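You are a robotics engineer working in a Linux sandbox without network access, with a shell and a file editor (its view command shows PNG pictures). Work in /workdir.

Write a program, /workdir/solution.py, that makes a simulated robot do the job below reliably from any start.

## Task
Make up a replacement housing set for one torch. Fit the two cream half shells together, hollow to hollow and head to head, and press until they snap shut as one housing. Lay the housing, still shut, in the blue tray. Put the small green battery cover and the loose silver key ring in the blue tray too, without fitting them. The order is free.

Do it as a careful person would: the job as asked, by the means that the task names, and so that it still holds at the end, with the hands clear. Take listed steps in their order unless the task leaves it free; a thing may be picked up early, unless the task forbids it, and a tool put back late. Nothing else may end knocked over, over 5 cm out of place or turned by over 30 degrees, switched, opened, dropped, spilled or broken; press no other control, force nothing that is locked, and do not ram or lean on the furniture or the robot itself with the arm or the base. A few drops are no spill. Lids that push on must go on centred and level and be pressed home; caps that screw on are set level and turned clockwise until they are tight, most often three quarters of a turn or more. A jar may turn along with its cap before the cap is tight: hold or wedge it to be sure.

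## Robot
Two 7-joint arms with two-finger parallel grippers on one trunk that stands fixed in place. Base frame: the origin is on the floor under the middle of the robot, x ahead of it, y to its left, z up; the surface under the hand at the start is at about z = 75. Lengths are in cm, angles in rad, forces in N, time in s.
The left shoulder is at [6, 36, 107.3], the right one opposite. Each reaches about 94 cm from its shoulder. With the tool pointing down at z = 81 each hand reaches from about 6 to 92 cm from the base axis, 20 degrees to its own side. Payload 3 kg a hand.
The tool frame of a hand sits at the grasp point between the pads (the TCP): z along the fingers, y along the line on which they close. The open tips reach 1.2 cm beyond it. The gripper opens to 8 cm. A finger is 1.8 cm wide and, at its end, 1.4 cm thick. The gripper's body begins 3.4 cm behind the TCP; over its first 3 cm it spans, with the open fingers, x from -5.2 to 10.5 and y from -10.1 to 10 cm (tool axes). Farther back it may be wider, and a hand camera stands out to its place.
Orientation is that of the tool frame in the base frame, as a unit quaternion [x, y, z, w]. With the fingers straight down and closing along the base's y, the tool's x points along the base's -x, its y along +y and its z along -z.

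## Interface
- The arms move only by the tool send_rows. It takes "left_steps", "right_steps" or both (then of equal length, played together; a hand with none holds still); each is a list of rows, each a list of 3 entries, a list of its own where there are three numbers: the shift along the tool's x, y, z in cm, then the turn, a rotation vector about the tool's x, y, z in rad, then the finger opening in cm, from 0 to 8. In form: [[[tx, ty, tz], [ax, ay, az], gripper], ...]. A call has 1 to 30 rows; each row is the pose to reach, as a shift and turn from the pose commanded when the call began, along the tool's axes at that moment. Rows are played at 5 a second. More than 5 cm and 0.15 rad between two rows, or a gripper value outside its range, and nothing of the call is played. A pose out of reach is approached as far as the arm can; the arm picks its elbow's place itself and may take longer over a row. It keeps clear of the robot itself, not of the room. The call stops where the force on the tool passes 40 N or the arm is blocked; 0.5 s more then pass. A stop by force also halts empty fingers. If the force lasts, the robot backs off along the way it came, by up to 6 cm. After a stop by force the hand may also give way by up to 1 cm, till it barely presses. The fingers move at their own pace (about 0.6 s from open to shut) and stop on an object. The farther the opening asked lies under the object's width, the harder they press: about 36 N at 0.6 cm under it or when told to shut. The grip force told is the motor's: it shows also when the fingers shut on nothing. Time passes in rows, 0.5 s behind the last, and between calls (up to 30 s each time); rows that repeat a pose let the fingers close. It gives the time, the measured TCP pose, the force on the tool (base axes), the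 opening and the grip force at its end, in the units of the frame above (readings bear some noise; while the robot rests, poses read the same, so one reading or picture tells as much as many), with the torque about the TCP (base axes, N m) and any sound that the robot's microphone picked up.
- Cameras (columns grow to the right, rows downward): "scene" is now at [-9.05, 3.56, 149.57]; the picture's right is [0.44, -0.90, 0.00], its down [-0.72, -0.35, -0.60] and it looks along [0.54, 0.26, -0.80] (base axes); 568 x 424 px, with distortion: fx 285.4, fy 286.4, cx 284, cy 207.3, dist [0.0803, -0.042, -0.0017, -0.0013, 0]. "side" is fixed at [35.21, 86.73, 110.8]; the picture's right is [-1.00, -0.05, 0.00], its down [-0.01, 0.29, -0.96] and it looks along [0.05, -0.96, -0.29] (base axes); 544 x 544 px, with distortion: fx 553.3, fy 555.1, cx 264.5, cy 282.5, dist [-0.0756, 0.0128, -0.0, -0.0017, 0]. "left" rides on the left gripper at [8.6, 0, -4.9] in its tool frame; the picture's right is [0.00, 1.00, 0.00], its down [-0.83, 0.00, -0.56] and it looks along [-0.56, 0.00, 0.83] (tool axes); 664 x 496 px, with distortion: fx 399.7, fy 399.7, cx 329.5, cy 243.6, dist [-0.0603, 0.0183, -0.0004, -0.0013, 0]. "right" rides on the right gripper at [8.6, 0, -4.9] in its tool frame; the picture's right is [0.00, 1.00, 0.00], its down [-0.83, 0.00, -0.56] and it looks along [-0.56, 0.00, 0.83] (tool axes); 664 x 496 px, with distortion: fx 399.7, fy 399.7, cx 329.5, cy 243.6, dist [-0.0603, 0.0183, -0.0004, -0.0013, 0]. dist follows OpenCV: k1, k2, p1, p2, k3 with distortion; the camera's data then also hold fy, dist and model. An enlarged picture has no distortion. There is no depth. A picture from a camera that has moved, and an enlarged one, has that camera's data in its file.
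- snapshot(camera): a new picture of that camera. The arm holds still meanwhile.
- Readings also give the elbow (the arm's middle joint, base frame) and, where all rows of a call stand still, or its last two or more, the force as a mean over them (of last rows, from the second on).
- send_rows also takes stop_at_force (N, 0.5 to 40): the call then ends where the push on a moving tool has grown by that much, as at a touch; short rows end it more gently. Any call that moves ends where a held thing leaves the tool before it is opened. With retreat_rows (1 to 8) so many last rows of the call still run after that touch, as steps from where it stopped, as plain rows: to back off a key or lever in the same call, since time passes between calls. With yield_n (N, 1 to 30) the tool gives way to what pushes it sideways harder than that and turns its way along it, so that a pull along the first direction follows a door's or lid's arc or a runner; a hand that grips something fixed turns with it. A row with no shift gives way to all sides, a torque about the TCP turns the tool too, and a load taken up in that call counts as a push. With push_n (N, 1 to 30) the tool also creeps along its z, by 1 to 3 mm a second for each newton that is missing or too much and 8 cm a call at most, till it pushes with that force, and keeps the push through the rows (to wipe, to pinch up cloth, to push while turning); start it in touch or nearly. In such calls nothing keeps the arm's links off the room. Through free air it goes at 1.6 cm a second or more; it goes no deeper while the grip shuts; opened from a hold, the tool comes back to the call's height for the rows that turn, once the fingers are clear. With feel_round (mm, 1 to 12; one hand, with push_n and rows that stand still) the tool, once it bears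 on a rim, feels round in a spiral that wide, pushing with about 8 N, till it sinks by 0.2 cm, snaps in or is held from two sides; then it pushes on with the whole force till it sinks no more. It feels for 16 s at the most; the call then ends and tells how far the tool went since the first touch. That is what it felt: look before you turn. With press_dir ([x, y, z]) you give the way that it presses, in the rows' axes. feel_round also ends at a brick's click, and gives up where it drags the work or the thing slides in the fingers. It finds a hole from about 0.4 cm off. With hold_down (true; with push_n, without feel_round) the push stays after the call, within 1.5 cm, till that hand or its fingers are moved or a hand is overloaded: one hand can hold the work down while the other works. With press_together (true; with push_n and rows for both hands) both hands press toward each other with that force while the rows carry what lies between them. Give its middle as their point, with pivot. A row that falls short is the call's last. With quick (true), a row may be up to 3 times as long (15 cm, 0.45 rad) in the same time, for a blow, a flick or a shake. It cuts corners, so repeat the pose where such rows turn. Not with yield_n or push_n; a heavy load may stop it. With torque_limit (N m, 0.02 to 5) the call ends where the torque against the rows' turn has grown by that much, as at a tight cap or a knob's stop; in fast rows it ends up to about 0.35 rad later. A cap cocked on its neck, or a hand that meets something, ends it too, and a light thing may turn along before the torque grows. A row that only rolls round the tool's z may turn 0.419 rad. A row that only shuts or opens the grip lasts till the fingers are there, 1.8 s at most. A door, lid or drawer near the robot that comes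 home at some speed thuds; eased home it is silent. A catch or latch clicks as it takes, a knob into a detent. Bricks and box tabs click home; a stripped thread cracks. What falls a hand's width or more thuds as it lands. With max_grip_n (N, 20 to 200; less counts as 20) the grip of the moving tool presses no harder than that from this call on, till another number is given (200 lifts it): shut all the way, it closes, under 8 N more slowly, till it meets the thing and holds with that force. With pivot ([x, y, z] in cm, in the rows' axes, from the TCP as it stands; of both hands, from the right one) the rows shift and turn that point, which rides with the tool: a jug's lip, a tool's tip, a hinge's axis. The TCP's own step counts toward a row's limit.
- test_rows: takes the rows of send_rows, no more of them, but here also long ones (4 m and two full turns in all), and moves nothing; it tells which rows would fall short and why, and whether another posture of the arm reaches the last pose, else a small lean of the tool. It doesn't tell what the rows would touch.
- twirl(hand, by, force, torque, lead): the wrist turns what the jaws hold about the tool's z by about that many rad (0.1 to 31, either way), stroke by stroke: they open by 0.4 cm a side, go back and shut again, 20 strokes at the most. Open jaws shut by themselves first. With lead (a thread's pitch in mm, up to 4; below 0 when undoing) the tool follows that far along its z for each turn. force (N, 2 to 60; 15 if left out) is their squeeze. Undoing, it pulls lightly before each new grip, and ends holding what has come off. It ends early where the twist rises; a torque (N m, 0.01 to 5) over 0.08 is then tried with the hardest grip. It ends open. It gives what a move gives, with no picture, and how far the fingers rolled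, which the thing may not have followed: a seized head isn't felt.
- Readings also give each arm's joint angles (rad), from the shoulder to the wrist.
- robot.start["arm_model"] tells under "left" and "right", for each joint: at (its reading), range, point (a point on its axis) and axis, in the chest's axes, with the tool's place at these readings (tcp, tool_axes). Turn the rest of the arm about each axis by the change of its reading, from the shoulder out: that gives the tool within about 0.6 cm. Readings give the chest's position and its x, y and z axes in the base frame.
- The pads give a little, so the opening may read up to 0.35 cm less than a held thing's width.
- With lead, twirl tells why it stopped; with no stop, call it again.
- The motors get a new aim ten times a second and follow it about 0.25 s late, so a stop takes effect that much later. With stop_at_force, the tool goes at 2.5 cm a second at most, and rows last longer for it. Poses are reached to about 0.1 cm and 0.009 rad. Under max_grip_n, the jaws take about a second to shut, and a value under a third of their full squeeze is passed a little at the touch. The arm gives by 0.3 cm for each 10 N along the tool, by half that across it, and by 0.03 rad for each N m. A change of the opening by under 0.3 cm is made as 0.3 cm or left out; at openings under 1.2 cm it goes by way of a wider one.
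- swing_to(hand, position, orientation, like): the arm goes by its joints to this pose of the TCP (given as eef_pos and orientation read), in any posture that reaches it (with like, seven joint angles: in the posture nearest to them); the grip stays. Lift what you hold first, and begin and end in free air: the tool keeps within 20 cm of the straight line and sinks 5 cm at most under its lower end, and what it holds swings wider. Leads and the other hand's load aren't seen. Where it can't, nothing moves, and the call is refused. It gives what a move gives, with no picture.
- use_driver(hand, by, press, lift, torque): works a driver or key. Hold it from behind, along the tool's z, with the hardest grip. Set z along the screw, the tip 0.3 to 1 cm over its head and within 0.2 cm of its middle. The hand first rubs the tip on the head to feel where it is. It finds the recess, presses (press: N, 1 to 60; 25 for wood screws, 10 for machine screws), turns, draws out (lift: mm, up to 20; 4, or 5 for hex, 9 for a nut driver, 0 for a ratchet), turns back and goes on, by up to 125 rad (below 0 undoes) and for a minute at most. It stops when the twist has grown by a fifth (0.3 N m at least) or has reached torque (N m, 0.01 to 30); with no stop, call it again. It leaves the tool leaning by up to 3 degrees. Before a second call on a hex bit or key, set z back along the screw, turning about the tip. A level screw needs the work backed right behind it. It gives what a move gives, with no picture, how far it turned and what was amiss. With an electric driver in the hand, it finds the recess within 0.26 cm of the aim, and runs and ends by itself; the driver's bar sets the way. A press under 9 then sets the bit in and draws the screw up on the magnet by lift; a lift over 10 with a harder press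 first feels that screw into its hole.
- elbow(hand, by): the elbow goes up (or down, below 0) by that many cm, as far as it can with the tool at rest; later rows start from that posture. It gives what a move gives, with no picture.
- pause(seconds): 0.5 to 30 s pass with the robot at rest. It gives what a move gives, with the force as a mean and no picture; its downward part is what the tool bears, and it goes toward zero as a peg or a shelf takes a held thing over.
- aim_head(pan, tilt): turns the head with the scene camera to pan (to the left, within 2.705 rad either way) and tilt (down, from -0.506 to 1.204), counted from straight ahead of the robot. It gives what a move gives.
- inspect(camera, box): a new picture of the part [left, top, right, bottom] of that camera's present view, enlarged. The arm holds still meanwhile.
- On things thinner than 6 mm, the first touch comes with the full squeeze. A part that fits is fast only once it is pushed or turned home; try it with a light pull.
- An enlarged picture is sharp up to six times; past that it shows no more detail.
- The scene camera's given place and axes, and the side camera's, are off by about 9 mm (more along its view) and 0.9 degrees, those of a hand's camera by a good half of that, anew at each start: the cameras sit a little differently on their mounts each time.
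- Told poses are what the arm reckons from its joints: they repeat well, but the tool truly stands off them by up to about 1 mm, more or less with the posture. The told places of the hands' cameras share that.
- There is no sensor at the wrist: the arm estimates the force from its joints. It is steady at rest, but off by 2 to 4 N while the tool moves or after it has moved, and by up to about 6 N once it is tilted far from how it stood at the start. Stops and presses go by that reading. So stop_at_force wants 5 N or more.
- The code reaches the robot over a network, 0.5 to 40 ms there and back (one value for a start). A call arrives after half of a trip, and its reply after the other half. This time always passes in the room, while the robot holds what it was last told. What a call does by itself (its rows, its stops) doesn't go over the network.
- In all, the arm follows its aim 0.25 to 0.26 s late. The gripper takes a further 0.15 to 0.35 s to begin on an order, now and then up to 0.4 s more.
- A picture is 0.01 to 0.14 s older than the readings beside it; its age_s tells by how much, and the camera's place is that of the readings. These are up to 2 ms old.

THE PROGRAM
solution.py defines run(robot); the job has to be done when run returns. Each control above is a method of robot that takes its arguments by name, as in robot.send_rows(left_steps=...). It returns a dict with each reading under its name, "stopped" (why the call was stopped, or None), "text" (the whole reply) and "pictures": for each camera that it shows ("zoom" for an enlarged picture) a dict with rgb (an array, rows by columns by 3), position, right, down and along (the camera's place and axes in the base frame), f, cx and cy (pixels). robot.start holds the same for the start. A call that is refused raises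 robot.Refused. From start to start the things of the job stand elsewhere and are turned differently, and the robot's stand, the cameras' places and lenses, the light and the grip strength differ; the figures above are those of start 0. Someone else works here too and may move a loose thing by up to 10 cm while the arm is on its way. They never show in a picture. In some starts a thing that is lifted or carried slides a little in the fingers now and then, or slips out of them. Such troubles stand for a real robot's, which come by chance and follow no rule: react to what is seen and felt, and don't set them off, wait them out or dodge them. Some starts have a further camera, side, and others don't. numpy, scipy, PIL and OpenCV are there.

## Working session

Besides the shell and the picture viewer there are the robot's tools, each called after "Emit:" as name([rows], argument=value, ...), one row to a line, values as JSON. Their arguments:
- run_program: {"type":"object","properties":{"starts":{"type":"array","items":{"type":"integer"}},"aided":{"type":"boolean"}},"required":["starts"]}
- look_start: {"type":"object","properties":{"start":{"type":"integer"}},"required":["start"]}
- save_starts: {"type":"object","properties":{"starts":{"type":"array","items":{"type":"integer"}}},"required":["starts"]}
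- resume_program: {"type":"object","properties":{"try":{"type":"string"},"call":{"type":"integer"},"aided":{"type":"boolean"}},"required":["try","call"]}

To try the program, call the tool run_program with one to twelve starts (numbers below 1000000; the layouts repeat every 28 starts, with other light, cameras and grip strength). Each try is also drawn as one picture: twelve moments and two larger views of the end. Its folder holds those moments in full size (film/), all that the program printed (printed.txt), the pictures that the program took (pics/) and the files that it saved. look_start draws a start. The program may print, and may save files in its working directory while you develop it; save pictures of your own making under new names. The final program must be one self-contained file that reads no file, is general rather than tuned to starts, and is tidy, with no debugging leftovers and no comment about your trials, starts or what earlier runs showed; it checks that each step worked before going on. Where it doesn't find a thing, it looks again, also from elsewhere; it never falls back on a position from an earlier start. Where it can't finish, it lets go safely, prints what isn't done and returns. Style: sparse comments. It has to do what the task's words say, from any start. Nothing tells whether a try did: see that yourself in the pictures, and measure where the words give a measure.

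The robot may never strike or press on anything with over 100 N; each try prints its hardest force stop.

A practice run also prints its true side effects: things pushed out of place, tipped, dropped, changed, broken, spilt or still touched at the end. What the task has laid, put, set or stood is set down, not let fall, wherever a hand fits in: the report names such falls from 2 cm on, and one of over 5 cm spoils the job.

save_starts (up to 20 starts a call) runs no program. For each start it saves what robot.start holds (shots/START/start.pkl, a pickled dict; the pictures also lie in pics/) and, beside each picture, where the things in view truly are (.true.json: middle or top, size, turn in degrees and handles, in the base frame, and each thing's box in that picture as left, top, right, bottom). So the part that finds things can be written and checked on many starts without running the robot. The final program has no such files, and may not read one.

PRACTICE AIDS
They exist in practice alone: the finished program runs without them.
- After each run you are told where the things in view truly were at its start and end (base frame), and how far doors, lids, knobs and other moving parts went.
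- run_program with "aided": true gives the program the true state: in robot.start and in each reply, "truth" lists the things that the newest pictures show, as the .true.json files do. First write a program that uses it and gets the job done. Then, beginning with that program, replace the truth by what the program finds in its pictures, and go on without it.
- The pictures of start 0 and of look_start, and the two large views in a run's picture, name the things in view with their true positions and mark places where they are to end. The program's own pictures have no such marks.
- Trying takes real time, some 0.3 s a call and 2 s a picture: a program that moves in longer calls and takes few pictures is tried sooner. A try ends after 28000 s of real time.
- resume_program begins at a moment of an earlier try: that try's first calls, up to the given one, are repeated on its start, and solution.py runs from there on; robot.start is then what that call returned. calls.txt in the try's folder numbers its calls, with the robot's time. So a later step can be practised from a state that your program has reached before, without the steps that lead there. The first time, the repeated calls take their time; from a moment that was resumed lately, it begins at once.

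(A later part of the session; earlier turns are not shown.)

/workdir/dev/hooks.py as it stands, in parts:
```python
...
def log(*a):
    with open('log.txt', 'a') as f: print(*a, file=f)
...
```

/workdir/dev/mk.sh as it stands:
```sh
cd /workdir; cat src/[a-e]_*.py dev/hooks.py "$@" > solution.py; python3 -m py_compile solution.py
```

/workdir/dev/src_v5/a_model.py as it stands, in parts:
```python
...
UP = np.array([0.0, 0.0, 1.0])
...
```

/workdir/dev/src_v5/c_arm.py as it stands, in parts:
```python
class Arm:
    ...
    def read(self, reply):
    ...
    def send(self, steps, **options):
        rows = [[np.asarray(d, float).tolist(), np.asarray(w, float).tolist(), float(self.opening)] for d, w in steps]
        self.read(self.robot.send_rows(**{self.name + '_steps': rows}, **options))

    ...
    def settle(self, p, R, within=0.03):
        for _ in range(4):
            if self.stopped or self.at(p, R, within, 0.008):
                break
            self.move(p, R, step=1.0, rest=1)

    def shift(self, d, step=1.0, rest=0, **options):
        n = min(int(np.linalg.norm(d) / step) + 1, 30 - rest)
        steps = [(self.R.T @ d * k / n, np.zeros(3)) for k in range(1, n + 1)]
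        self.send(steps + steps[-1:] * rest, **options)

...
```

Emit:
resume_program(try="053_start260", call=52, aided=true)

```text
start 260: the program ran to its end; ended at 92 s after 6 calls; force stops 0; side effects: upper shell is still touched; picture: runs/054_start260/film.png
truly, at the start (base frame, cm): lower shell middle [34.9, -20.2, 75.7], turned 59.0 degrees; blue parts tray top [40.5, 24.1, 75.3], turned 76.0 degrees; battery cover middle [64.9, -10.0, 75.2], turned -140.0 degrees; blue parts tray middle [40.5, 24.1, 77.0], turned 76.0 degrees; key ring middle [64.0, -23.2, 75.1], turned 138.0 degrees; press lever middle [68.9, 21.2, 100.2], turned to -0.0 degrees (shut 0.0, open 100.0); press ram middle [74.0, 17.0, 91.0], slid to -0.0 (shut 0.0, open 5.2); screw jar middle [61.0, 36.0, 78.0], turned 90.0 degrees; torch button middle [68.0, 31.2, 76.4], slid to -0.0 (shut 0.0, open 0.1); light module middle [73.4, -26.1, 75.7], turned -131.0 degrees; torch middle [69.0, 32.0, 76.2], turned 159.0 degrees; steel parts dish middle [45.0, 42.0, 76.7], turned 90.0 degrees; light module middle [73.1, -32.0, 75.5], turned -96.0 degrees; light module middle [76.6, -27.7, 75.7], turned -106.0 degrees; light module middle [77.3, -30.5, 75.7], turned 59.0 degrees; light module middle [77.0, -35.9, 75.5], turned -80.0 degrees
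truly, at the end (base frame, cm): lower shell middle [35.0, -20.0, 75.7], turned 60.0 degrees; blue parts tray top [40.5, 24.1, 75.3], turned 76.0 degrees; battery cover middle [64.9, -10.0, 75.2], turned -140.0 degrees; blue parts tray middle [40.5, 24.1, 77.0], turned 76.0 degrees; key ring middle [64.0, -23.2, 75.1], turned 138.0 degrees; mating upper half middle [34.9, -20.1, 76.9], turned 60.0 degrees; light module middle [73.4, -26.1, 75.7], turned -131.0 degrees; pliers middle [44.9, 53.8, 75.8], turned 180.0 degrees; steel parts dish middle [45.0, 42.0, 76.7], turned 90.0 degrees; light module middle [73.1, -32.0, 75.5], turned -96.0 degrees; light module middle [76.6, -27.7, 75.7], turned -106.0 degrees; light module middle [77.3, -30.5, 75.7], turned 59.0 degrees; light module middle [77.0, -35.9, 75.5], turned -80.0 degrees
truly, parts that move: press lever turns from 0 (shut) to 100 (open) degrees: -0 at the start, -0 to -0 on the way, -0 at the end; press ram slides from 0 (shut) to 52 (open) mm: -0 at the start, -0 to -0 on the way, -0 at the end; torch button slides from 0 (shut) to 1 (open) mm: -0 at the start, -0 to -0 on the way, -0 at the end
start [ 35.05 -20.33  77.75] [150.    3.3 177.3] [1.  0.  0.3] 6.26  stopped in row 9 (right hand): the force on the tool changed by as much as was asked; the 
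    19.0 [-0.03, 0.14, 0.1] ["right joints allow a turn about the tool's z of: [2.094, -5.76]"]
10 [ 35.12 -20.29  77.64] [150.    3.3 177.3] [-0.5 -1.2  9.5] 6.22  
    [('lower shell', [35.0, -20.1, 75.7], 60.0, 6), ('mating upper half', [34.8, -20.2, 77.0], 60.0, 6)]
    41.2 [0.06, 0.12, 0.15] ["right joints allow a turn about the tool's z of: [2.094, -5.76]"]
13 [ 35.15 -20.21  77.61] [150.    3.3 177.3] [ 1.1 -2.2 12.7] 6.19  
    [('lower shell', [35.0, -20.0, 75.7], 59.0, 5), ('mating upper half', [34.9, -20.1, 77.0], 60.0, 6)]
    41.2 [0.01, 0.22, 0.15] ["right joints allow a turn about the tool's z of: [2.094, -5.76]", 'heard: snap']
16 [ 35.18 -20.2   77.52] [150.    3.4 177.4] [ 0.8 -2.8 18.5] 6.19 heard: snap 
    [('lower shell', [35.0, -20.0, 75.7], 60.0, 6), ('mating upper half', [34.9, -20.1, 76.9], 60.0, 6)]
```

```bash
cd /workdir && cat > dev/x_replay.py <<'E'

def run(robot):
    r = robot.start
    print(r['time'], r['right_eef_pos'], r['right_force'], r['right_finger_gap'], r['right_grasp_force'], r['right_ft_torque'], [l[:250] for l in r['text'].splitlines() if not l.startswith(('left', 'right_', 'chest', 'head ', 'time'))])
    for cam in ('right', 'scene'):
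        r = robot.snapshot(camera=cam)
        print('   ', [(t['name'], t['centre'], t['yaw'], t['tilt']) for t in r.get('truth', []) if 'shell' in t['name'] or 'half' in t['name']])
E
sh dev/mk.sh dev/x_replay.py
```

```text
(no output)
```

Emit:
resume_program(try="053_start260", call=55, aided=true)

```text
start 260: the program ran to its end; ended at 92 s after 2 calls; force stops 0; side effects: upper shell is still touched; picture: runs/055_start260/film.png
truly, at the start (base frame, cm): lower shell middle [34.9, -20.2, 75.7], turned 59.0 degrees; blue parts tray top [40.5, 24.1, 75.3], turned 76.0 degrees; battery cover middle [64.9, -10.0, 75.2], turned -140.0 degrees; blue parts tray middle [40.5, 24.1, 77.0], turned 76.0 degrees; key ring middle [64.0, -23.2, 75.1], turned 138.0 degrees; press lever middle [68.9, 21.2, 100.2], turned to -0.0 degrees (shut 0.0, open 100.0); press ram middle [74.0, 17.0, 91.0], slid to -0.0 (shut 0.0, open 5.2); screw jar middle [61.0, 36.0, 78.0], turned 90.0 degrees; torch button middle [68.0, 31.2, 76.4], slid to -0.0 (shut 0.0, open 0.1); light module middle [73.4, -26.1, 75.7], turned -131.0 degrees; torch middle [69.0, 32.0, 76.2], turned 159.0 degrees; steel parts dish middle [45.0, 42.0, 76.7], turned 90.0 degrees; light module middle [73.1, -32.0, 75.5], turned -96.0 degrees; light module middle [76.6, -27.7, 75.7], turned -106.0 degrees; light module middle [77.3, -30.5, 75.7], turned 59.0 degrees; light module middle [77.0, -35.9, 75.5], turned -80.0 degrees
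truly, at the end (base frame, cm): lower shell middle [35.0, -20.1, 75.7], turned 60.0 degrees; blue parts tray top [40.5, 24.1, 75.3], turned 76.0 degrees; battery cover middle [64.9, -10.0, 75.2], turned -140.0 degrees; blue parts tray middle [40.5, 24.1, 77.0], turned 76.0 degrees; key ring middle [64.0, -23.2, 75.1], turned 138.0 degrees; mating upper half middle [34.9, -20.1, 77.0], turned 60.0 degrees; light module middle [73.4, -26.1, 75.7], turned -131.0 degrees; pliers middle [44.9, 53.8, 75.8], turned 180.0 degrees; steel parts dish middle [45.0, 42.0, 76.7], turned 90.0 degrees; light module middle [73.1, -32.0, 75.5], turned -96.0 degrees; light module middle [76.6, -27.7, 75.7], turned -106.0 degrees; light module middle [77.3, -30.5, 75.7], turned 59.0 degrees; light module middle [77.0, -35.9, 75.5], turned -80.0 degrees
truly, parts that move: press lever turns from 0 (shut) to 100 (open) degrees: -0 at the start, -0 to -0 on the way, -0 at the end; press ram slides from 0 (shut) to 52 (open) mm: -0 at the start, -0 to -0 on the way, -0 at the end; torch button slides from 0 (shut) to 1 (open) mm: -0 at the start, -0 to -0 on the way, -0 at the end
91.6 [35.19, -20.2, 77.7] [-0.6, -0.3, 14.8] 6.22 41.6 [0.22, 0.06, 0.25] ["right joints allow a turn about the tool's z of: [2.094, -5.76]"]
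    [('lower shell', [35.0, -20.1, 75.7], 60.0, 3), ('mating upper half', [34.9, -20.1, 77.0], 60.0, 4)]
    [('lower shell', [35.0, -20.1, 75.7], 60.0, 3), ('mating upper half', [34.9, -20.1, 77.0], 60.0, 4)]
```

Emit:
resume_program(try="053_start260", call=56, aided=true)

```text
start 260: the program ran to its end; ended at 94 s after 2 calls; force stops 0; side effects: upper shell is still touched; picture: runs/056_start260/film.png
truly, at the start (base frame, cm): lower shell middle [34.9, -20.2, 75.7], turned 59.0 degrees; blue parts tray top [40.5, 24.1, 75.3], turned 76.0 degrees; battery cover middle [64.9, -10.0, 75.2], turned -140.0 degrees; blue parts tray middle [40.5, 24.1, 77.0], turned 76.0 degrees; key ring middle [64.0, -23.2, 75.1], turned 138.0 degrees; press lever middle [68.9, 21.2, 100.2], turned to -0.0 degrees (shut 0.0, open 100.0); press ram middle [74.0, 17.0, 91.0], slid to -0.0 (shut 0.0, open 5.2); screw jar middle [61.0, 36.0, 78.0], turned 90.0 degrees; torch button middle [68.0, 31.2, 76.4], slid to -0.0 (shut 0.0, open 0.1); light module middle [73.4, -26.1, 75.7], turned -131.0 degrees; torch middle [69.0, 32.0, 76.2], turned 159.0 degrees; steel parts dish middle [45.0, 42.0, 76.7], turned 90.0 degrees; light module middle [73.1, -32.0, 75.5], turned -96.0 degrees; light module middle [76.6, -27.7, 75.7], turned -106.0 degrees; light module middle [77.3, -30.5, 75.7], turned 59.0 degrees; light module middle [77.0, -35.9, 75.5], turned -80.0 degrees
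truly, at the end (base frame, cm): lower shell middle [35.0, -20.1, 75.7], turned 60.0 degrees; blue parts tray top [40.5, 24.1, 75.3], turned 76.0 degrees; battery cover middle [64.9, -10.0, 75.2], turned -140.0 degrees; blue parts tray middle [40.5, 24.1, 77.0], turned 76.0 degrees; key ring middle [64.0, -23.2, 75.1], turned 138.0 degrees; mating upper half middle [35.0, -20.1, 76.9], turned 60.0 degrees; light module middle [73.4, -26.1, 75.7], turned -131.0 degrees; pliers middle [44.9, 53.8, 75.8], turned 180.0 degrees; steel parts dish middle [45.0, 42.0, 76.7], turned 90.0 degrees; light module middle [73.1, -32.0, 75.5], turned -96.0 degrees; light module middle [76.6, -27.7, 75.7], turned -106.0 degrees; light module middle [77.3, -30.5, 75.7], turned 59.0 degrees; light module middle [77.0, -35.9, 75.5], turned -80.0 degrees
truly, parts that move: press lever turns from 0 (shut) to 100 (open) degrees: -0 at the start, -0 to -0 on the way, -0 at the end; press ram slides from 0 (shut) to 52 (open) mm: -0 at the start, -0 to -0 on the way, -0 at the end; torch button slides from 0 (shut) to 1 (open) mm: -0 at the start, -0 to -0 on the way, -0 at the end
93.7 [35.21, -20.19, 77.62] [-1.2, -1.5, 19.9] 6.22 41.6 [0.17, 0.16, 0.23] ["right joints allow a turn about the tool's z of: [2.094, -5.76]", 'heard: snap']
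    [('lower shell', [35.0, -20.1, 75.7], 60.0, 3), ('mating upper half', [35.0, -20.1, 76.9], 60.0, 4)]
    [('lower shell', [35.0, -20.1, 75.7], 60.0, 3), ('mating upper half', [35.0, -20.1, 76.9], 60.0, 4)]
```

Emit:
resume_program(try="053_start260", call=57, aided=true)

```text
start 260: the program ran to its end; ended at 96 s after 2 calls; force stops 0; side effects: none; picture: runs/057_start260/film.png
truly, at the start (base frame, cm): lower shell middle [34.9, -20.2, 75.7], turned 59.0 degrees; blue parts tray top [40.5, 24.1, 75.3], turned 76.0 degrees; battery cover middle [64.9, -10.0, 75.2], turned -140.0 degrees; blue parts tray middle [40.5, 24.1, 77.0], turned 76.0 degrees; key ring middle [64.0, -23.2, 75.1], turned 138.0 degrees; press lever middle [68.9, 21.2, 100.2], turned to -0.0 degrees (shut 0.0, open 100.0); press ram middle [74.0, 17.0, 91.0], slid to -0.0 (shut 0.0, open 5.2); screw jar middle [61.0, 36.0, 78.0], turned 90.0 degrees; torch button middle [68.0, 31.2, 76.4], slid to -0.0 (shut 0.0, open 0.1); light module middle [73.4, -26.1, 75.7], turned -131.0 degrees; torch middle [69.0, 32.0, 76.2], turned 159.0 degrees; steel parts dish middle [45.0, 42.0, 76.7], turned 90.0 degrees; light module middle [73.1, -32.0, 75.5], turned -96.0 degrees; light module middle [76.6, -27.7, 75.7], turned -106.0 degrees; light module middle [77.3, -30.5, 75.7], turned 59.0 degrees; light module middle [77.0, -35.9, 75.5], turned -80.0 degrees
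truly, at the end (base frame, cm): lower shell middle [34.8, -19.9, 75.7], turned 61.0 degrees; blue parts tray top [40.5, 24.1, 75.3], turned 76.0 degrees; battery cover middle [64.9, -10.0, 75.2], turned -140.0 degrees; blue parts tray middle [40.5, 24.1, 77.0], turned 76.0 degrees; key ring middle [64.0, -23.2, 75.1], turned 138.0 degrees; mating upper half middle [34.4, -19.7, 76.8], turned 61.0 degrees; light module middle [73.4, -26.1, 75.7], turned -131.0 degrees; pliers middle [44.9, 53.8, 75.8], turned 180.0 degrees; steel parts dish middle [45.0, 42.0, 76.7], turned 90.0 degrees; light module middle [73.1, -32.0, 75.5], turned -96.0 degrees; light module middle [76.6, -27.7, 75.7], turned -106.0 degrees; light module middle [77.3, -30.5, 75.7], turned 59.0 degrees; light module middle [77.0, -35.9, 75.5], turned -80.0 degrees
truly, parts that move: press lever turns from 0 (shut) to 100 (open) degrees: -0 at the start, -0 to -0 on the way, -0 at the end; press ram slides from 0 (shut) to 52 (open) mm: -0 at the start, -0 to -0 on the way, -0 at the end; torch button slides from 0 (shut) to 1 (open) mm: -0 at the start, -0 to -0 on the way, -0 at the end
95.9 [35.22, -20.2, 77.62] [-0.1, -0.1, -0.8] 6.43 0.0 [0.15, 0.09, 0.0] ["right joints allow a turn about the tool's z of: [1.92, -5.76]"]
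    [('lower shell', [34.8, -19.9, 75.7], 61.0, 22), ('mating upper half', [34.4, -19.7, 76.8], 61.0, 22)]
    [('lower shell', [34.8, -19.9, 75.7], 61.0, 22), ('mating upper half', [34.4, -19.7, 76.8], 61.0, 22)]
```

Emit:
resume_program(try="053_start260", call=56, aided=false)

```text
start 260: the program ran to its end; ended at 94 s after 2 calls; force stops 0; side effects: upper shell is still touched; picture: runs/058_start260/film.png
truly, at the start (base frame, cm): lower shell middle [34.9, -20.2, 75.7], turned 59.0 degrees; blue parts tray top [40.5, 24.1, 75.3], turned 76.0 degrees; battery cover middle [64.9, -10.0, 75.2], turned -140.0 degrees; blue parts tray middle [40.5, 24.1, 77.0], turned 76.0 degrees; key ring middle [64.0, -23.2, 75.1], turned 138.0 degrees; press lever middle [68.9, 21.2, 100.2], turned to -0.0 degrees (shut 0.0, open 100.0); press ram middle [74.0, 17.0, 91.0], slid to -0.0 (shut 0.0, open 5.2); screw jar middle [61.0, 36.0, 78.0], turned 90.0 degrees; torch button middle [68.0, 31.2, 76.4], slid to -0.0 (shut 0.0, open 0.1); light module middle [73.4, -26.1, 75.7], turned -131.0 degrees; torch middle [69.0, 32.0, 76.2], turned 159.0 degrees; steel parts dish middle [45.0, 42.0, 76.7], turned 90.0 degrees; light module middle [73.1, -32.0, 75.5], turned -96.0 degrees; light module middle [76.6, -27.7, 75.7], turned -106.0 degrees; light module middle [77.3, -30.5, 75.7], turned 59.0 degrees; light module middle [77.0, -35.9, 75.5], turned -80.0 degrees
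truly, at the end (base frame, cm): lower shell middle [35.0, -20.1, 75.7], turned 60.0 degrees; blue parts tray top [40.5, 24.1, 75.3], turned 76.0 degrees; battery cover middle [64.9, -10.0, 75.2], turned -140.0 degrees; blue parts tray middle [40.5, 24.1, 77.0], turned 76.0 degrees; key ring middle [64.0, -23.2, 75.1], turned 138.0 degrees; mating upper half middle [35.0, -20.1, 76.9], turned 60.0 degrees; light module middle [73.4, -26.1, 75.7], turned -131.0 degrees; pliers middle [44.9, 53.8, 75.8], turned 180.0 degrees; steel parts dish middle [45.0, 42.0, 76.7], turned 90.0 degrees; light module middle [73.1, -32.0, 75.5], turned -96.0 degrees; light module middle [76.6, -27.7, 75.7], turned -106.0 degrees; light module middle [77.3, -30.5, 75.7], turned 59.0 degrees; light module middle [77.0, -35.9, 75.5], turned -80.0 degrees
truly, parts that move: press lever turns from 0 (shut) to 100 (open) degrees: -0 at the start, -0 to -0 on the way, -0 at the end; press ram slides from 0 (shut) to 52 (open) mm: -0 at the start, -0 to -0 on the way, -0 at the end; torch button slides from 0 (shut) to 1 (open) mm: -0 at the start, -0 to -0 on the way, -0 at the end
93.7 [35.21, -20.19, 77.62] [-1.2, -1.5, 19.9] 6.22 41.6 [0.17, 0.16, 0.23] ["right joints allow a turn about the tool's z of: [2.094, -5.76]", 'heard: snap']
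    []
    []
```

```bash
cd /workdir && ls runs/055_start260 runs/055_start260/pics | head -20; tail -5 runs/056_start260/calls.txt; cat dev/t34.py | head -40
```

```text
runs/055_start260:
calls.txt
film
film.png
pics
printed.txt
solution.py

runs/055_start260/pics:
071_right.json
071_right.png
072_scene.json
072_scene.png
54 89.5 s send_rows
55 91.6 s send_rows
56 93.7 s send_rows
57 93.7 s snapshot
58 93.8 s snapshot
import glob,re,numpy as np
P=[]
for f in sorted(glob.glob('runs/0[234]*/log.txt')):
    cur=None
    for l in open(f):
        m=re.match(r'   (touch|\d+|more) \[([^\]]*)\] \[([^\]]*)\]',l)
        if not m: continue
        d=np.array(m[2].split(),float); F=np.array(m[3].split(),float)
        if m[1]=='touch': cur=[f[5:-8]]; P.append(cur)
        if cur is not None: cur.append((m[1],d,F,'snap' in l))
print(len(P))
un=[(p[1][1][2]-s[1][2],s[1][2],s[0],p[0]) for p in P for s in p[2:] if not s[3]]
un.sort(reverse=True); print('unsnapped biggest sinks'); [print(' ',round(a,2),b,c,d) for a,b,c,d in un[:10]]
print('lowest', sorted((b,c,d) for a,b,c,d in un)[:10])
sn=[(round(p[1][1][2]-p[-1][1][2],2),p[-1][1][2],p[-1][0],p[0]) for p in P if p[-1][3]]
print('snapped',len(sn),np.percentile([s[0] for s in sn],[0,10,50,90,100]),sorted(sn,reverse=True)[:6])
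import collections; print(collections.Counter(s[2] for s in sn))
t=np.array([p[1][1][2] for p in P]); print('touch',np.percentile(t,[0,5,50,95,100]), [(p[0],p[1][1][2]) for p in P if not p[-1][3]])
print('---')
st=sorted([(round(float(a[1][2]-b[1][2]),2),b[0],p[0]) for p in P for a,b in zip(p[1:],p[2:]) if not b[3]],reverse=True); print(st[:8])
hi=sorted([(float(s[1][2]),s[0],p[0]) for p in P for s in p[2:] if not s[3] and s[0]=='16'],reverse=True); print(hi[:6])
```

Emit:
resume_program(try="052_start257", call=42)

```text
start 257: the program ran to its end; ended at 77 s after 2 calls; force stops 0; side effects: none; picture: runs/059_start257/film.png
truly, at the start (base frame, cm): lower shell middle [42.5, -36.4, 75.7], turned 54.0 degrees; blue parts tray top [49.9, 16.7, 75.3], turned 41.0 degrees; battery cover middle [60.9, -8.8, 75.2], turned 75.0 degrees; blue parts tray middle [49.9, 16.7, 77.0], turned 41.0 degrees; key ring middle [64.2, -20.2, 75.1], turned -120.0 degrees; press lever middle [68.9, 26.2, 100.2], turned to -0.0 degrees (shut 0.0, open 100.0); press ram middle [74.0, 22.0, 91.0], slid to -0.0 (shut 0.0, open 5.2); mating upper half middle [52.8, -3.0, 75.7], turned 90.0 degrees; torch middle [72.8, -45.2, 76.2], turned 64.0 degrees; light module middle [73.1, -26.9, 75.5], turned -96.0 degrees; light module middle [77.0, -30.9, 75.5], turned -80.0 degrees; light module middle [77.3, -25.5, 75.7], turned 59.0 degrees; light module middle [73.4, -21.1, 75.7], turned -131.0 degrees; torch middle [74.7, -51.4, 76.2], turned 54.0 degrees; torch button middle [68.0, 36.3, 76.4], slid to -0.0 (shut 0.0, open 0.1); light module middle [76.6, -22.7, 75.7], turned -106.0 degrees
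truly, at the end (base frame, cm): lower shell middle [42.4, -36.3, 75.7], turned 49.0 degrees; blue parts tray top [49.9, 16.7, 75.3], turned 41.0 degrees; battery cover middle [60.9, -8.8, 75.2], turned 75.0 degrees; blue parts tray middle [49.9, 16.7, 77.0], turned 41.0 degrees; key ring middle [64.2, -20.2, 75.1], turned -120.0 degrees; mating upper half middle [44.8, -39.2, 75.7], turned 46.0 degrees; torch middle [72.8, -45.2, 76.2], turned 64.0 degrees; light module middle [73.1, -26.9, 75.5], turned -96.0 degrees; light module middle [77.0, -30.9, 75.5], turned -80.0 degrees; light module middle [73.4, -21.1, 75.7], turned -131.0 degrees; light module middle [77.3, -25.5, 75.7], turned 59.0 degrees; light module middle [76.6, -22.7, 75.7], turned -106.0 degrees; torch middle [79.6, -48.0, 76.2], turned -70.0 degrees; steel parts dish middle [45.0, 47.0, 76.7], turned 90.0 degrees; light module middle [82.7, -35.7, 75.7], turned -17.0 degrees; light module middle [81.5, -27.5, 75.7], turned -95.0 degrees
truly, parts that move: press lever turns from 0 (shut) to 100 (open) degrees: -0 at the start, -0 to -0 on the way, -0 at the end; press ram slides from 0 (shut) to 52 (open) mm: -0 at the start, -0 to -0 on the way, -0 at the end; torch button slides from 0 (shut) to 1 (open) mm: -0 at the start, -0 to -0 on the way, -0 at the end
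77.2 [43.43, -37.03, 78.76] [-0.9, -0.6, 0.6] 3.78 0.0 [0.23, -0.03, -0.03] ["right joints allow a turn about the tool's z of: [2.269, -5.236]", 'stopped in row 3 (right hand): the held thing left the tool; the commanded pose is now the measured one']
    []
    []
```

```bash
cd /workdir && grep "^4[12] " runs/052_start257/trace.txt | cut -c1-220; python3 - <<'E'
import glob,re,numpy as np
P=[]
for f in sorted(glob.glob('runs/0[345]*/log.txt')):
    cur=None
    for l in open(f):
        m=re.match(r'   (touch|\d+|more) \[([^\]]*)\] \[([^\]]*)\] ([\d.]+)',l)
        if not m: continue
        d=np.array(m[2].split(),float); F=np.array(m[3].split(),float)
        if m[1]=='touch': cur=[f[5:-8]]; P.append(cur)
        if cur is not None: cur.append((m[1],d,F,'snap' in l,float(m[4])))
print(len(P))
for p in P:
    if not p[-1][3] or p[1][4]-p[-1][4]>0.1:
        print(p[0]); [print('   ',*s) for s in p[1:]]
E
```

```text
42 77.2 [ 43.4 -37.   78.8] [ 0.05  0.23 -0.03  2.81  0.22  0.02  0.43] 3.78 [-0.9 -0.6  0.6] stopped in row 3 (right hand): the held thing left the tool; the commanded pose is now the measured one
73
030_start10
    touch [0.23 0.19 1.71] [-1.1 -0.2  9.7] False 2.77
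035_start16
    touch [ 0.01  0.05 -0.08] [ 0.1  0.6 -0.6] False 6.26
    10 [ 0.06  0.09 -0.09] [-1.  -0.6  9.9] False 6.26
    16 [ 0.12  0.11 -0.11] [-2.6 -0.3 16.8] False 6.19
    20 [ 0.15  0.15 -0.11] [-0.7 -1.  18.1] False 6.19
    24 [ 0.2   0.19 -0.1 ] [-1.3  0.2 22.9] False 6.19
    27 [ 0.24  0.22 -0.1 ] [-2.  -0.7 28.8] False 6.19
    30 [ 0.3   0.24 -0.11] [ 0.3 -1.5 28.1] False 6.19
    more [ 0.3   0.27 -0.11] [-0.3 -0.2 33. ] False 6.19
    more [ 0.36  0.3  -0.15] [ 0.6 -0.7 36.6] False 6.23
    more [ 0.42  0.3  -0.22] [0.1 0.3 0.2] False 6.23
035_start18
    touch [-0.1   0.03 -0.29] [-0.3 -0.3  0.6] False 6.25
036_start118
    touch [0.02 0.07 0.22] [-0.1  0.4  1.8] False 6.26
    10 [0.05 0.09 0.21] [-0.5  0.2 10.6] False 6.26
    16 [0.1  0.13 0.2 ] [-1.7 -1.  15.5] False 6.21
    20 [0.13 0.15 0.2 ] [-1.  -0.5 19.9] False 6.21
    24 [0.17 0.15 0.23] [-1.7 -1.  22.7] False 6.21
    27 [0.21 0.17 0.23] [-1.4 -1.  27.2] False 6.21
    30 [0.26 0.22 0.19] [-1.6 -1.6 29.4] False 6.21
    more [0.32 0.26 0.2 ] [-2.7 -2.2 34.3] False 6.21
    more [0.37 0.3  0.18] [-1.8 -2.  38.1] False 6.21
    more [ 0.41  0.35 -0.04] [-0.7 -0.6 36.3] False 6.24
    more [ 0.45  0.36 -0.1 ] [-0.8  0.7 38.6] False 6.21
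    more [ 0.45  0.37 -0.1 ] [0.  0.  0.9] False 6.21
049_start211
    touch [ 0.04 -0.06 -0.09] [-0.3  0.9  3.3] False 6.26
049_start219
    touch [0.02 0.01 0.15] [-0.2  0.8  0.1] False 6.25
    10 [0.06 0.06 0.12] [0.9 1.7 6.4] False 6.25
    13 [0.06 0.11 0.11] [-0.4 -0.9 12.8] False 6.22
    16 [0.08 0.16 0.09] [-1.1 -0.4 15.5] False 6.22
    19 [0.09 0.19 0.09] [ 0.5 -0.4 17.8] False 6.22
    22 [0.09 0.2  0.08] [-0.3  0.9 20.1] False 6.22
    25 [0.12 0.21 0.08] [-0.7  0.1 22.8] False 6.22
    28 [0.15 0.26 0.01] [ 0.4 -0.8 27.4] False 6.2
    30 [ 0.12  0.34 -0.12] [-1.3 -0.7 28.2] False 6.16
    32 [ 0.13  0.34 -0.13] [-2.7 -2.  33.8] False 6.16
    34 [ 0.25  0.36 -0.11] [ 1.1 -0.2  0.3] False 6.17
```

```bash
cd /workdir && python3 - <<'E'
import glob,re,numpy as np
np.set_printoptions(precision=2,suppress=True)
for f in sorted(glob.glob('runs/04[29]*/log.txt')+glob.glob('runs/05[12]*/log.txt')):
    cur=None; P=[]
    for l in open(f):
        m=re.match(r'lower lower \[([^\]]*)\] \[([^\]]*)\]',l)
        if m: low=np.array(m[1].split(),float); yaw=float(m[2].split()[0])
        m=re.match(r'   (touch|\d+|more) \[([^\]]*)\] \[([^\]]*)\] ([\d.]+)',l)
        if not m: continue
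        d=np.array(m[2].split(),float); F=np.array(m[3].split(),float)
        if m[1]=='touch': cur=[(low,yaw)]; P.append(cur)
        cur.append((m[1],d,F))
    for p in P:
        if len(p)<3: continue
        low,yaw=p[0]; dr=(p[-1][1]-p[1][1])[:2]; n=len(p)-2
        b=np.degrees(np.arctan2(low[1]+36,low[0]-6)); a=np.degrees(np.arctan2(dr[1],dr[0]))
        Fm=np.mean([s[2][:2] for s in p[2:]],0)-p[1][2][:2]
        print(f[5:-8],low[:2].round(),'n',n,p[-1][0],'drift',round(np.linalg.norm(dr),2),'per',round(np.linalg.norm(dr)/n,3),'dir-bearing',round((a-b+180)%360-180),'dir-yaw',round((a-yaw+180)%360-180),'F along',round(Fm@dr/(np.linalg.norm(dr)+1e-9),1),'touch',p[1][1])
E
```

```text
042_start200 [32. -1.] n 5 27 drift 0.17 per 0.034 dir-bearing 20 dir-yaw 134 F along -1.4 touch [0.05 0.   0.12]
042_start201 [ 43. -37.] n 4 24 drift 0.18 per 0.046 dir-bearing -9 dir-yaw -64 F along -0.8 touch [-0.01 -0.04  0.13]
042_start202 [ 42. -12.] n 2 16 drift 0.18 per 0.092 dir-bearing 7 dir-yaw -86 F along -1.5 touch [0.05 0.03 0.16]
042_start203 [ 48. -11.] n 5 27 drift 0.28 per 0.056 dir-bearing 0 dir-yaw 18 F along -2.1 touch [ 0.01 -0.01  0.1 ]
042_start204 [ 35. -20.] n 2 16 drift 0.09 per 0.043 dir-bearing 7 dir-yaw -24 F along -1.8 touch [0.07 0.   0.1 ]
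042_start205 [55.  8.] n 4 24 drift 0.24 per 0.061 dir-bearing -7 dir-yaw 37 F along -2.0 touch [0.   0.04 0.08]
042_start206 [ 58. -27.] n 2 16 drift 0.18 per 0.09 dir-bearing -10 dir-yaw -105 F along -2.2 touch [0.07 0.02 0.17]
042_start207 [ 57. -17.] n 3 20 drift 0.19 per 0.065 dir-bearing -9 dir-yaw 52 F along -1.7 touch [-0.02  0.03  0.11]
042_start208 [ 32. -16.] n 3 20 drift 0.14 per 0.046 dir-bearing 23 dir-yaw 86 F along -2.2 touch [ 0.03 -0.06  0.16]
042_start209 [ 51. -18.] n 4 24 drift 0.27 per 0.068 dir-bearing -4 dir-yaw -118 F along -1.6 touch [0.05 0.1  0.14]
042_start210 [ 34. -12.] n 2 16 drift 0.13 per 0.065 dir-bearing -19 dir-yaw -22 F along -2.0 touch [-0.01 -0.01  0.13]
042_start211 [ 30. -20.] n 2 16 drift 0.05 per 0.027 dir-bearing -55 dir-yaw 3 F along -2.1 touch [-0.04  0.02  0.09]
049_start200 [32. -1.] n 7 28 drift 0.14 per 0.021 dir-bearing 3 dir-yaw 118 F along -1.4 touch [0.05 0.02 0.1 ]
049_start211 [ 30. -20.] n 1 10 drift 0.07 per 0.072 dir-bearing -67 dir-yaw -8 F along 1.5 touch [0.02 0.   0.09]
049_start212 [36. -8.] n 4 19 drift 0.21 per 0.053 dir-bearing -2 dir-yaw -45 F along -1.7 touch [-0.   -0.01  0.15]
049_start213 [ 46. -13.] n 5 22 drift 0.2 per 0.04 dir-bearing 2 dir-yaw -16 F along -1.5 touch [0.05 0.01 0.13]
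049_start214 [45.  2.] n 4 19 drift 0.3 per 0.076 dir-bearing -9 dir-yaw -38 F along -1.8 touch [ 0.02 -0.01  0.16]
049_start215 [43. -6.] n 6 25 drift 0.17 per 0.029 dir-bearing 27 dir-yaw -167 F along -0.5 touch [0.07 0.01 0.14]
049_start216 [46. -7.] n 3 16 drift 0.24 per 0.079 dir-bearing -8 dir-yaw -95 F along -1.1 touch [-0.01  0.    0.15]
049_start217 [ 46. -33.] n 4 19 drift 0.13 per 0.033 dir-bearing 8 dir-yaw -45 F along -0.3 touch [-0.02  0.01  0.18]
049_start218 [41.  3.] n 2 13 drift 0.17 per 0.085 dir-bearing 21 dir-yaw -112 F along -2.4 touch [-0.    0.    0.12]
049_start219 [35. -4.] n 10 34 drift 0.42 per 0.042 dir-bearing 9 dir-yaw -177 F along -1.0 touch [0.02 0.01 0.15]
049_start219 [35. -4.] n 4 19 drift 0.18 per 0.045 dir-bearing 4 dir-yaw -178 F along -1.7 touch [-0.01 -0.01  0.1 ]
049_start220 [ 43. -17.] n 2 13 drift 0.14 per 0.069 dir-bearing 33 dir-yaw -34 F along -0.7 touch [ 0.07 -0.08  0.08]
049_start221 [ 54. -12.] n 5 22 drift 0.2 per 0.039 dir-bearing 4 dir-yaw 47 F along -1.7 touch [0.03 0.03 0.11]
051_start223 [ 34. -19.] n 4 19 drift 0.09 per 0.023 dir-bearing 66 dir-yaw 168 F along -0.2 touch [0.01 0.05 0.18]
052_start223 [ 34. -19.] n 2 13 drift 0.08 per 0.041 dir-bearing 45 dir-yaw 149 F along -1.1 touch [ 0.03 -0.03  0.11]
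052_start235 [ 58. -17.] n 6 25 drift 0.3 per 0.05 dir-bearing -13 dir-yaw 47 F along -1.3 touch [0.   0.03 0.15]
052_start240 [36. -8.] n 3 16 drift 0.13 per 0.043 dir-bearing 8 dir-yaw -35 F along -1.6 touch [ 0.01 -0.02  0.15]
052_start245 [ 46. -33.] n 4 19 drift 0.18 per 0.045 dir-bearing 1 dir-yaw -51 F along -1.1 touch [-0.04 -0.01  0.14]
052_start246 [41.  3.] n 4 19 drift 0.21 per 0.052 dir-bearing 28 dir-yaw -105 F along -1.2 touch [-0.   -0.02  0.14]
052_start251 [ 34. -19.] n 3 16 drift 0.06 per 0.021 dir-bearing 8 dir-yaw 110 F along -0.2 touch [-0.02 -0.03  0.14]
052_start256 [32. -1.] n 5 22 drift 0.15 per 0.031 dir-bearing 6 dir-yaw 120 F along -0.7 touch [0.05 0.05 0.12]
052_start257 [ 44. -29.] n 5 22 drift 0.2 per 0.04 dir-bearing -13 dir-yaw -52 F along -1.3 touch [ 0.01 -0.01  0.15]
```

```bash
cd /workdir && cat > dev/x_press.tmpl <<'E'

def run(robot):
    DX, DY, SERVO = PARAMS
    arm = Arm.__new__(Arm); arm.robot, arm.name, arm.heard, arm.opening = robot, 'right', '', 0
    arm.read(robot.start)
    goal = arm.p - 0.5 * UP + arm.R @ [DX, DY, 0]
    arm.settle(goal + 0.5 * UP, arm.R)
    arm.shift(-0.8 * UP, step=0.06, stop_at_force=5)
    R0 = arm.R
    out = []
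    def tell(tag): out.append(f'{tag}:{(R0.T @ (arm.p - goal) * [1, 1, -1]).round(2)}g{arm.gap}f{arm.force[2]:.0f}')
    tell('t')
    for force in (10, 13, 16, 19, 22, 25, 28, 30):
        d = SERVO * (goal - arm.p) * [1, 1, 0]
        arm.send([(arm.R.T @ d, np.zeros(3))] * 8, push_n=force, max_grip_n=20 if force < 12 else 200)
        tell(force)
        if arm.gap < 5.9 or arm.heard or arm.stopped: break
    r = robot.snapshot(camera='right')
    print(PARAMS, *out, arm.heard, arm.stopped, [(t['centre'], t['yaw'], t['tilt']) for t in r.get('truth', []) if 'shell' in t['name'] or 'half' in t['name']])
E
cat > dev/xp.sh <<'E'
cd /workdir; sed "s/PARAMS/($1)/g" dev/x_press.tmpl > dev/x_press.py; sh dev/mk.sh dev/x_press.py
E
sh dev/xp.sh "0,0.12,0"
```

```text
(no output)
```

Emit:
resume_program(try="053_start260", call=51, aided=true)

```text
start 260: the program ran to its end; ended at 91 s after 7 calls; force stops 0; side effects: upper shell is still touched; picture: runs/060_start260/film.png
truly, at the start (base frame, cm): lower shell middle [34.9, -20.2, 75.7], turned 59.0 degrees; blue parts tray top [40.5, 24.1, 75.3], turned 76.0 degrees; battery cover middle [64.9, -10.0, 75.2], turned -140.0 degrees; blue parts tray middle [40.5, 24.1, 77.0], turned 76.0 degrees; key ring middle [64.0, -23.2, 75.1], turned 138.0 degrees; press lever middle [68.9, 21.2, 100.2], turned to -0.0 degrees (shut 0.0, open 100.0); press ram middle [74.0, 17.0, 91.0], slid to -0.0 (shut 0.0, open 5.2); screw jar middle [61.0, 36.0, 78.0], turned 90.0 degrees; torch button middle [68.0, 31.2, 76.4], slid to -0.0 (shut 0.0, open 0.1); light module middle [73.4, -26.1, 75.7], turned -131.0 degrees; torch middle [69.0, 32.0, 76.2], turned 159.0 degrees; steel parts dish middle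 [45.0, 42.0, 76.7], turned 90.0 degrees; light module middle [73.1, -32.0, 75.5], turned -96.0 degrees; light module middle [76.6, -27.7, 75.7], turned -106.0 degrees; light module middle [77.3, -30.5, 75.7], turned 59.0 degrees; light module middle [77.0, -35.9, 75.5], turned -80.0 degrees
truly, at the end (base frame, cm): lower shell middle [34.7, -20.3, 76.0], turned 56.0 degrees; blue parts tray top [40.5, 24.1, 75.3], turned 76.0 degrees; battery cover middle [64.9, -10.0, 75.2], turned -140.0 degrees; blue parts tray middle [40.5, 24.1, 77.0], turned 76.0 degrees; key ring middle [64.0, -23.2, 75.1], turned 138.0 degrees; mating upper half middle [34.4, -20.6, 77.2], turned 57.0 degrees; light module middle [73.4, -26.1, 75.7], turned -131.0 degrees; pliers middle [44.9, 53.8, 75.8], turned 180.0 degrees; steel parts dish middle [45.0, 42.0, 76.7], turned 90.0 degrees; light module middle [73.1, -32.0, 75.5], turned -96.0 degrees; light module middle [76.6, -27.7, 75.7], turned -106.0 degrees; light module middle [77.3, -30.5, 75.7], turned 59.0 degrees; light module middle [77.0, -35.9, 75.5], turned -80.0 degrees
truly, parts that move: press lever turns from 0 (shut) to 100 (open) degrees: -0 at the start, -0 to -0 on the way, -0 at the end; press ram slides from 0 (shut) to 52 (open) mm: -0 at the start, -0 to -0 on the way, -0 at the end; torch button slides from 0 (shut) to 1 (open) mm: -0 at the start, -0 to -0 on the way, -0 at the end
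(0, 0.12, 0) t:[0.01 0.17 0.55]g5.64f8 10:[-0.11  0.27  1.04]g4.23f16  None [([34.7, -20.3, 76.0], 56.0, 14), ([34.4, -20.6, 77.2], 57.0, 17)]
```

```bash
sh /workdir/dev/xp.sh "0,-0.12,0"
```

```text
(no output)
```

Emit:
resume_program(try="053_start260", call=51, aided=true)

```text
start 260: the program ran to its end; ended at 105 s after 12 calls; force stops 0; side effects: upper shell is still touched; picture: runs/061_start260/film.png
truly, at the start (base frame, cm): lower shell middle [34.9, -20.2, 75.7], turned 59.0 degrees; blue parts tray top [40.5, 24.1, 75.3], turned 76.0 degrees; battery cover middle [64.9, -10.0, 75.2], turned -140.0 degrees; blue parts tray middle [40.5, 24.1, 77.0], turned 76.0 degrees; key ring middle [64.0, -23.2, 75.1], turned 138.0 degrees; press lever middle [68.9, 21.2, 100.2], turned to -0.0 degrees (shut 0.0, open 100.0); press ram middle [74.0, 17.0, 91.0], slid to -0.0 (shut 0.0, open 5.2); screw jar middle [61.0, 36.0, 78.0], turned 90.0 degrees; torch button middle [68.0, 31.2, 76.4], slid to -0.0 (shut 0.0, open 0.1); light module middle [73.4, -26.1, 75.7], turned -131.0 degrees; torch middle [69.0, 32.0, 76.2], turned 159.0 degrees; steel parts dish middle [45.0, 42.0, 76.7], turned 90.0 degrees; light module middle [73.1, -32.0, 75.5], turned -96.0 degrees; light module middle [76.6, -27.7, 75.7], turned -106.0 degrees; light module middle [77.3, -30.5, 75.7], turned 59.0 degrees; light module middle [77.0, -35.9, 75.5], turned -80.0 degrees
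truly, at the end (base frame, cm): lower shell middle [35.1, -19.8, 75.7], turned 59.0 degrees; blue parts tray top [40.5, 24.1, 75.3], turned 76.0 degrees; battery cover middle [64.9, -10.0, 75.2], turned -140.0 degrees; blue parts tray middle [40.5, 24.1, 77.0], turned 76.0 degrees; key ring middle [64.0, -23.2, 75.1], turned 138.0 degrees; mating upper half middle [35.0, -20.2, 76.9], turned 61.0 degrees; light module middle [73.4, -26.1, 75.7], turned -131.0 degrees; pliers middle [44.9, 53.8, 75.8], turned 180.0 degrees; steel parts dish middle [45.0, 42.0, 76.7], turned 90.0 degrees; light module middle [73.1, -32.0, 75.5], turned -96.0 degrees; light module middle [76.6, -27.7, 75.7], turned -106.0 degrees; light module middle [77.3, -30.5, 75.7], turned 59.0 degrees; light module middle [77.0, -35.9, 75.5], turned -80.0 degrees
truly, parts that move: press lever turns from 0 (shut) to 100 (open) degrees: -0 at the start, -0 to -0 on the way, -0 at the end; press ram slides from 0 (shut) to 52 (open) mm: -0 at the start, -0 to -0 on the way, -0 at the end; torch button slides from 0 (shut) to 1 (open) mm: -0 at the start, -0 to -0 on the way, -0 at the end
(0, -0.12, 0) t:[-0.03 -0.05 -0.06]g6.26f-0 10:[-0.06  0.03 -0.09]g6.26f9 13:[-0.05  0.08 -0.09]g6.22f12 16:[-0.06  0.13 -0.11]g6.22f17 19:[-0.06  0.15 -0.12]g6.22f21 22:[-0.07  0.2  -0.12]g6.22f21 25:[-0.1   0.22 -0.1 ]g6.22f23 28:[-0.15  0.24 -0.11]g6.22f28 30:[-0.17  0.25 -0.13]g6.22f28  None [([35.1, -19.8, 75.7], 59.0, 3), ([35.0, -20.2, 76.9], 61.0, 3)]
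```

```bash
sh /workdir/dev/xp.sh "0,0,1"
```

```text
(no output)
```

Emit:
resume_program(try="053_start260", call=51, aided=true)

```text
start 260: the program ran to its end; ended at 94 s after 6 calls; force stops 0; side effects: upper shell is still touched; picture: runs/062_start260/film.png
truly, at the start (base frame, cm): lower shell middle [34.9, -20.2, 75.7], turned 59.0 degrees; blue parts tray top [40.5, 24.1, 75.3], turned 76.0 degrees; battery cover middle [64.9, -10.0, 75.2], turned -140.0 degrees; blue parts tray middle [40.5, 24.1, 77.0], turned 76.0 degrees; key ring middle [64.0, -23.2, 75.1], turned 138.0 degrees; press lever middle [68.9, 21.2, 100.2], turned to -0.0 degrees (shut 0.0, open 100.0); press ram middle [74.0, 17.0, 91.0], slid to -0.0 (shut 0.0, open 5.2); screw jar middle [61.0, 36.0, 78.0], turned 90.0 degrees; torch button middle [68.0, 31.2, 76.4], slid to -0.0 (shut 0.0, open 0.1); light module middle [73.4, -26.1, 75.7], turned -131.0 degrees; torch middle [69.0, 32.0, 76.2], turned 159.0 degrees; steel parts dish middle [45.0, 42.0, 76.7], turned 90.0 degrees; light module middle [73.1, -32.0, 75.5], turned -96.0 degrees; light module middle [76.6, -27.7, 75.7], turned -106.0 degrees; light module middle [77.3, -30.5, 75.7], turned 59.0 degrees; light module middle [77.0, -35.9, 75.5], turned -80.0 degrees
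truly, at the end (base frame, cm): lower shell middle [35.0, -20.2, 75.7], turned 60.0 degrees; blue parts tray top [40.5, 24.1, 75.3], turned 76.0 degrees; battery cover middle [64.9, -10.0, 75.2], turned -140.0 degrees; blue parts tray middle [40.5, 24.1, 77.0], turned 76.0 degrees; key ring middle [64.0, -23.2, 75.1], turned 138.0 degrees; mating upper half middle [34.9, -20.2, 76.9], turned 60.0 degrees; light module middle [73.4, -26.1, 75.7], turned -131.0 degrees; pliers middle [44.9, 53.8, 75.8], turned 180.0 degrees; steel parts dish middle [45.0, 42.0, 76.7], turned 90.0 degrees; light module middle [73.1, -32.0, 75.5], turned -96.0 degrees; light module middle [76.6, -27.7, 75.7], turned -106.0 degrees; light module middle [77.3, -30.5, 75.7], turned 59.0 degrees; light module middle [77.0, -35.9, 75.5], turned -80.0 degrees
truly, parts that move: press lever turns from 0 (shut) to 100 (open) degrees: -0 at the start, -0 to -0 on the way, -0 at the end; press ram slides from 0 (shut) to 52 (open) mm: -0 at the start, -0 to -0 on the way, -0 at the end; torch button slides from 0 (shut) to 1 (open) mm: -0 at the start, -0 to -0 on the way, -0 at the end
(0, 0, 1) t:[0.02 0.   0.06]g6.26f0 10:[-0.    0.1   0.02]g6.26f10 13:[-0.05  0.07  0.  ]g6.22f14 16:[-0.    0.07 -0.01]g6.22f16 19:[-0.04  0.06 -0.08]g6.22f18 heard: snap None [([35.0, -20.2, 75.7], 60.0, 4), ([34.9, -20.2, 76.9], 60.0, 4)]
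```

```bash
cd /workdir && ls && ls dev | head -100 && wc -l src/*.py && md5sum dev/final_v4.py solution.py
```

```text
__pycache__
dev
pics
runs
shots
solution.py
src
start0
base.py
build.py
e1.py
e10.py
e2.py
e3.py
e4.py
e5.py
e6.py
e7.py
e9.py
ed.py
final.py
final_v3.py
final_v4.py
heaps.pkl
hooks.py
lay.py
lib.py
m.png
m2.png
m3.png
mk.sh
mont.py
r.npy
rev.py
ringfeat.pkl
runs.py
s1.py
s10.py
s11.py
s2.py
s3.py
s4.py
s5.py
s6.py
s7.py
s8.py
s9.py
sheet.py
shell.py
src_v1
src_v2
src_v3
src_v4
src_v5
sum.py
t1.py
t10.py
t11.py
t12.py
t13.py
t14.py
t15.py
t16.py
t17.py
t18.py
t19.py
t2.py
t20.py
t21.py
t22.py
t23.py
t24.py
t25.py
t26.py
t27.py
t28.py
t29.py
t3.py
t30.py
t31.py
t32.py
t33.py
t34.py
t35.py
t36.py
t4.py
t40.py
t5.py
t6.py
t7.py
t8.py
t9.py
vis.py
x_press.py
x_press.tmpl
x_replay.py
xp.sh
  104 src/a_model.py
  298 src/b_geom.py
  122 src/c_arm.py
  235 src/d_find.py
  754 src/e_job.py
 1513 total
8b3554549843e5d8f9c5c0619d704d4a  dev/final_v4.py
5d4354c665a4ba5a5f8c1f437faf8e91  solution.py
```

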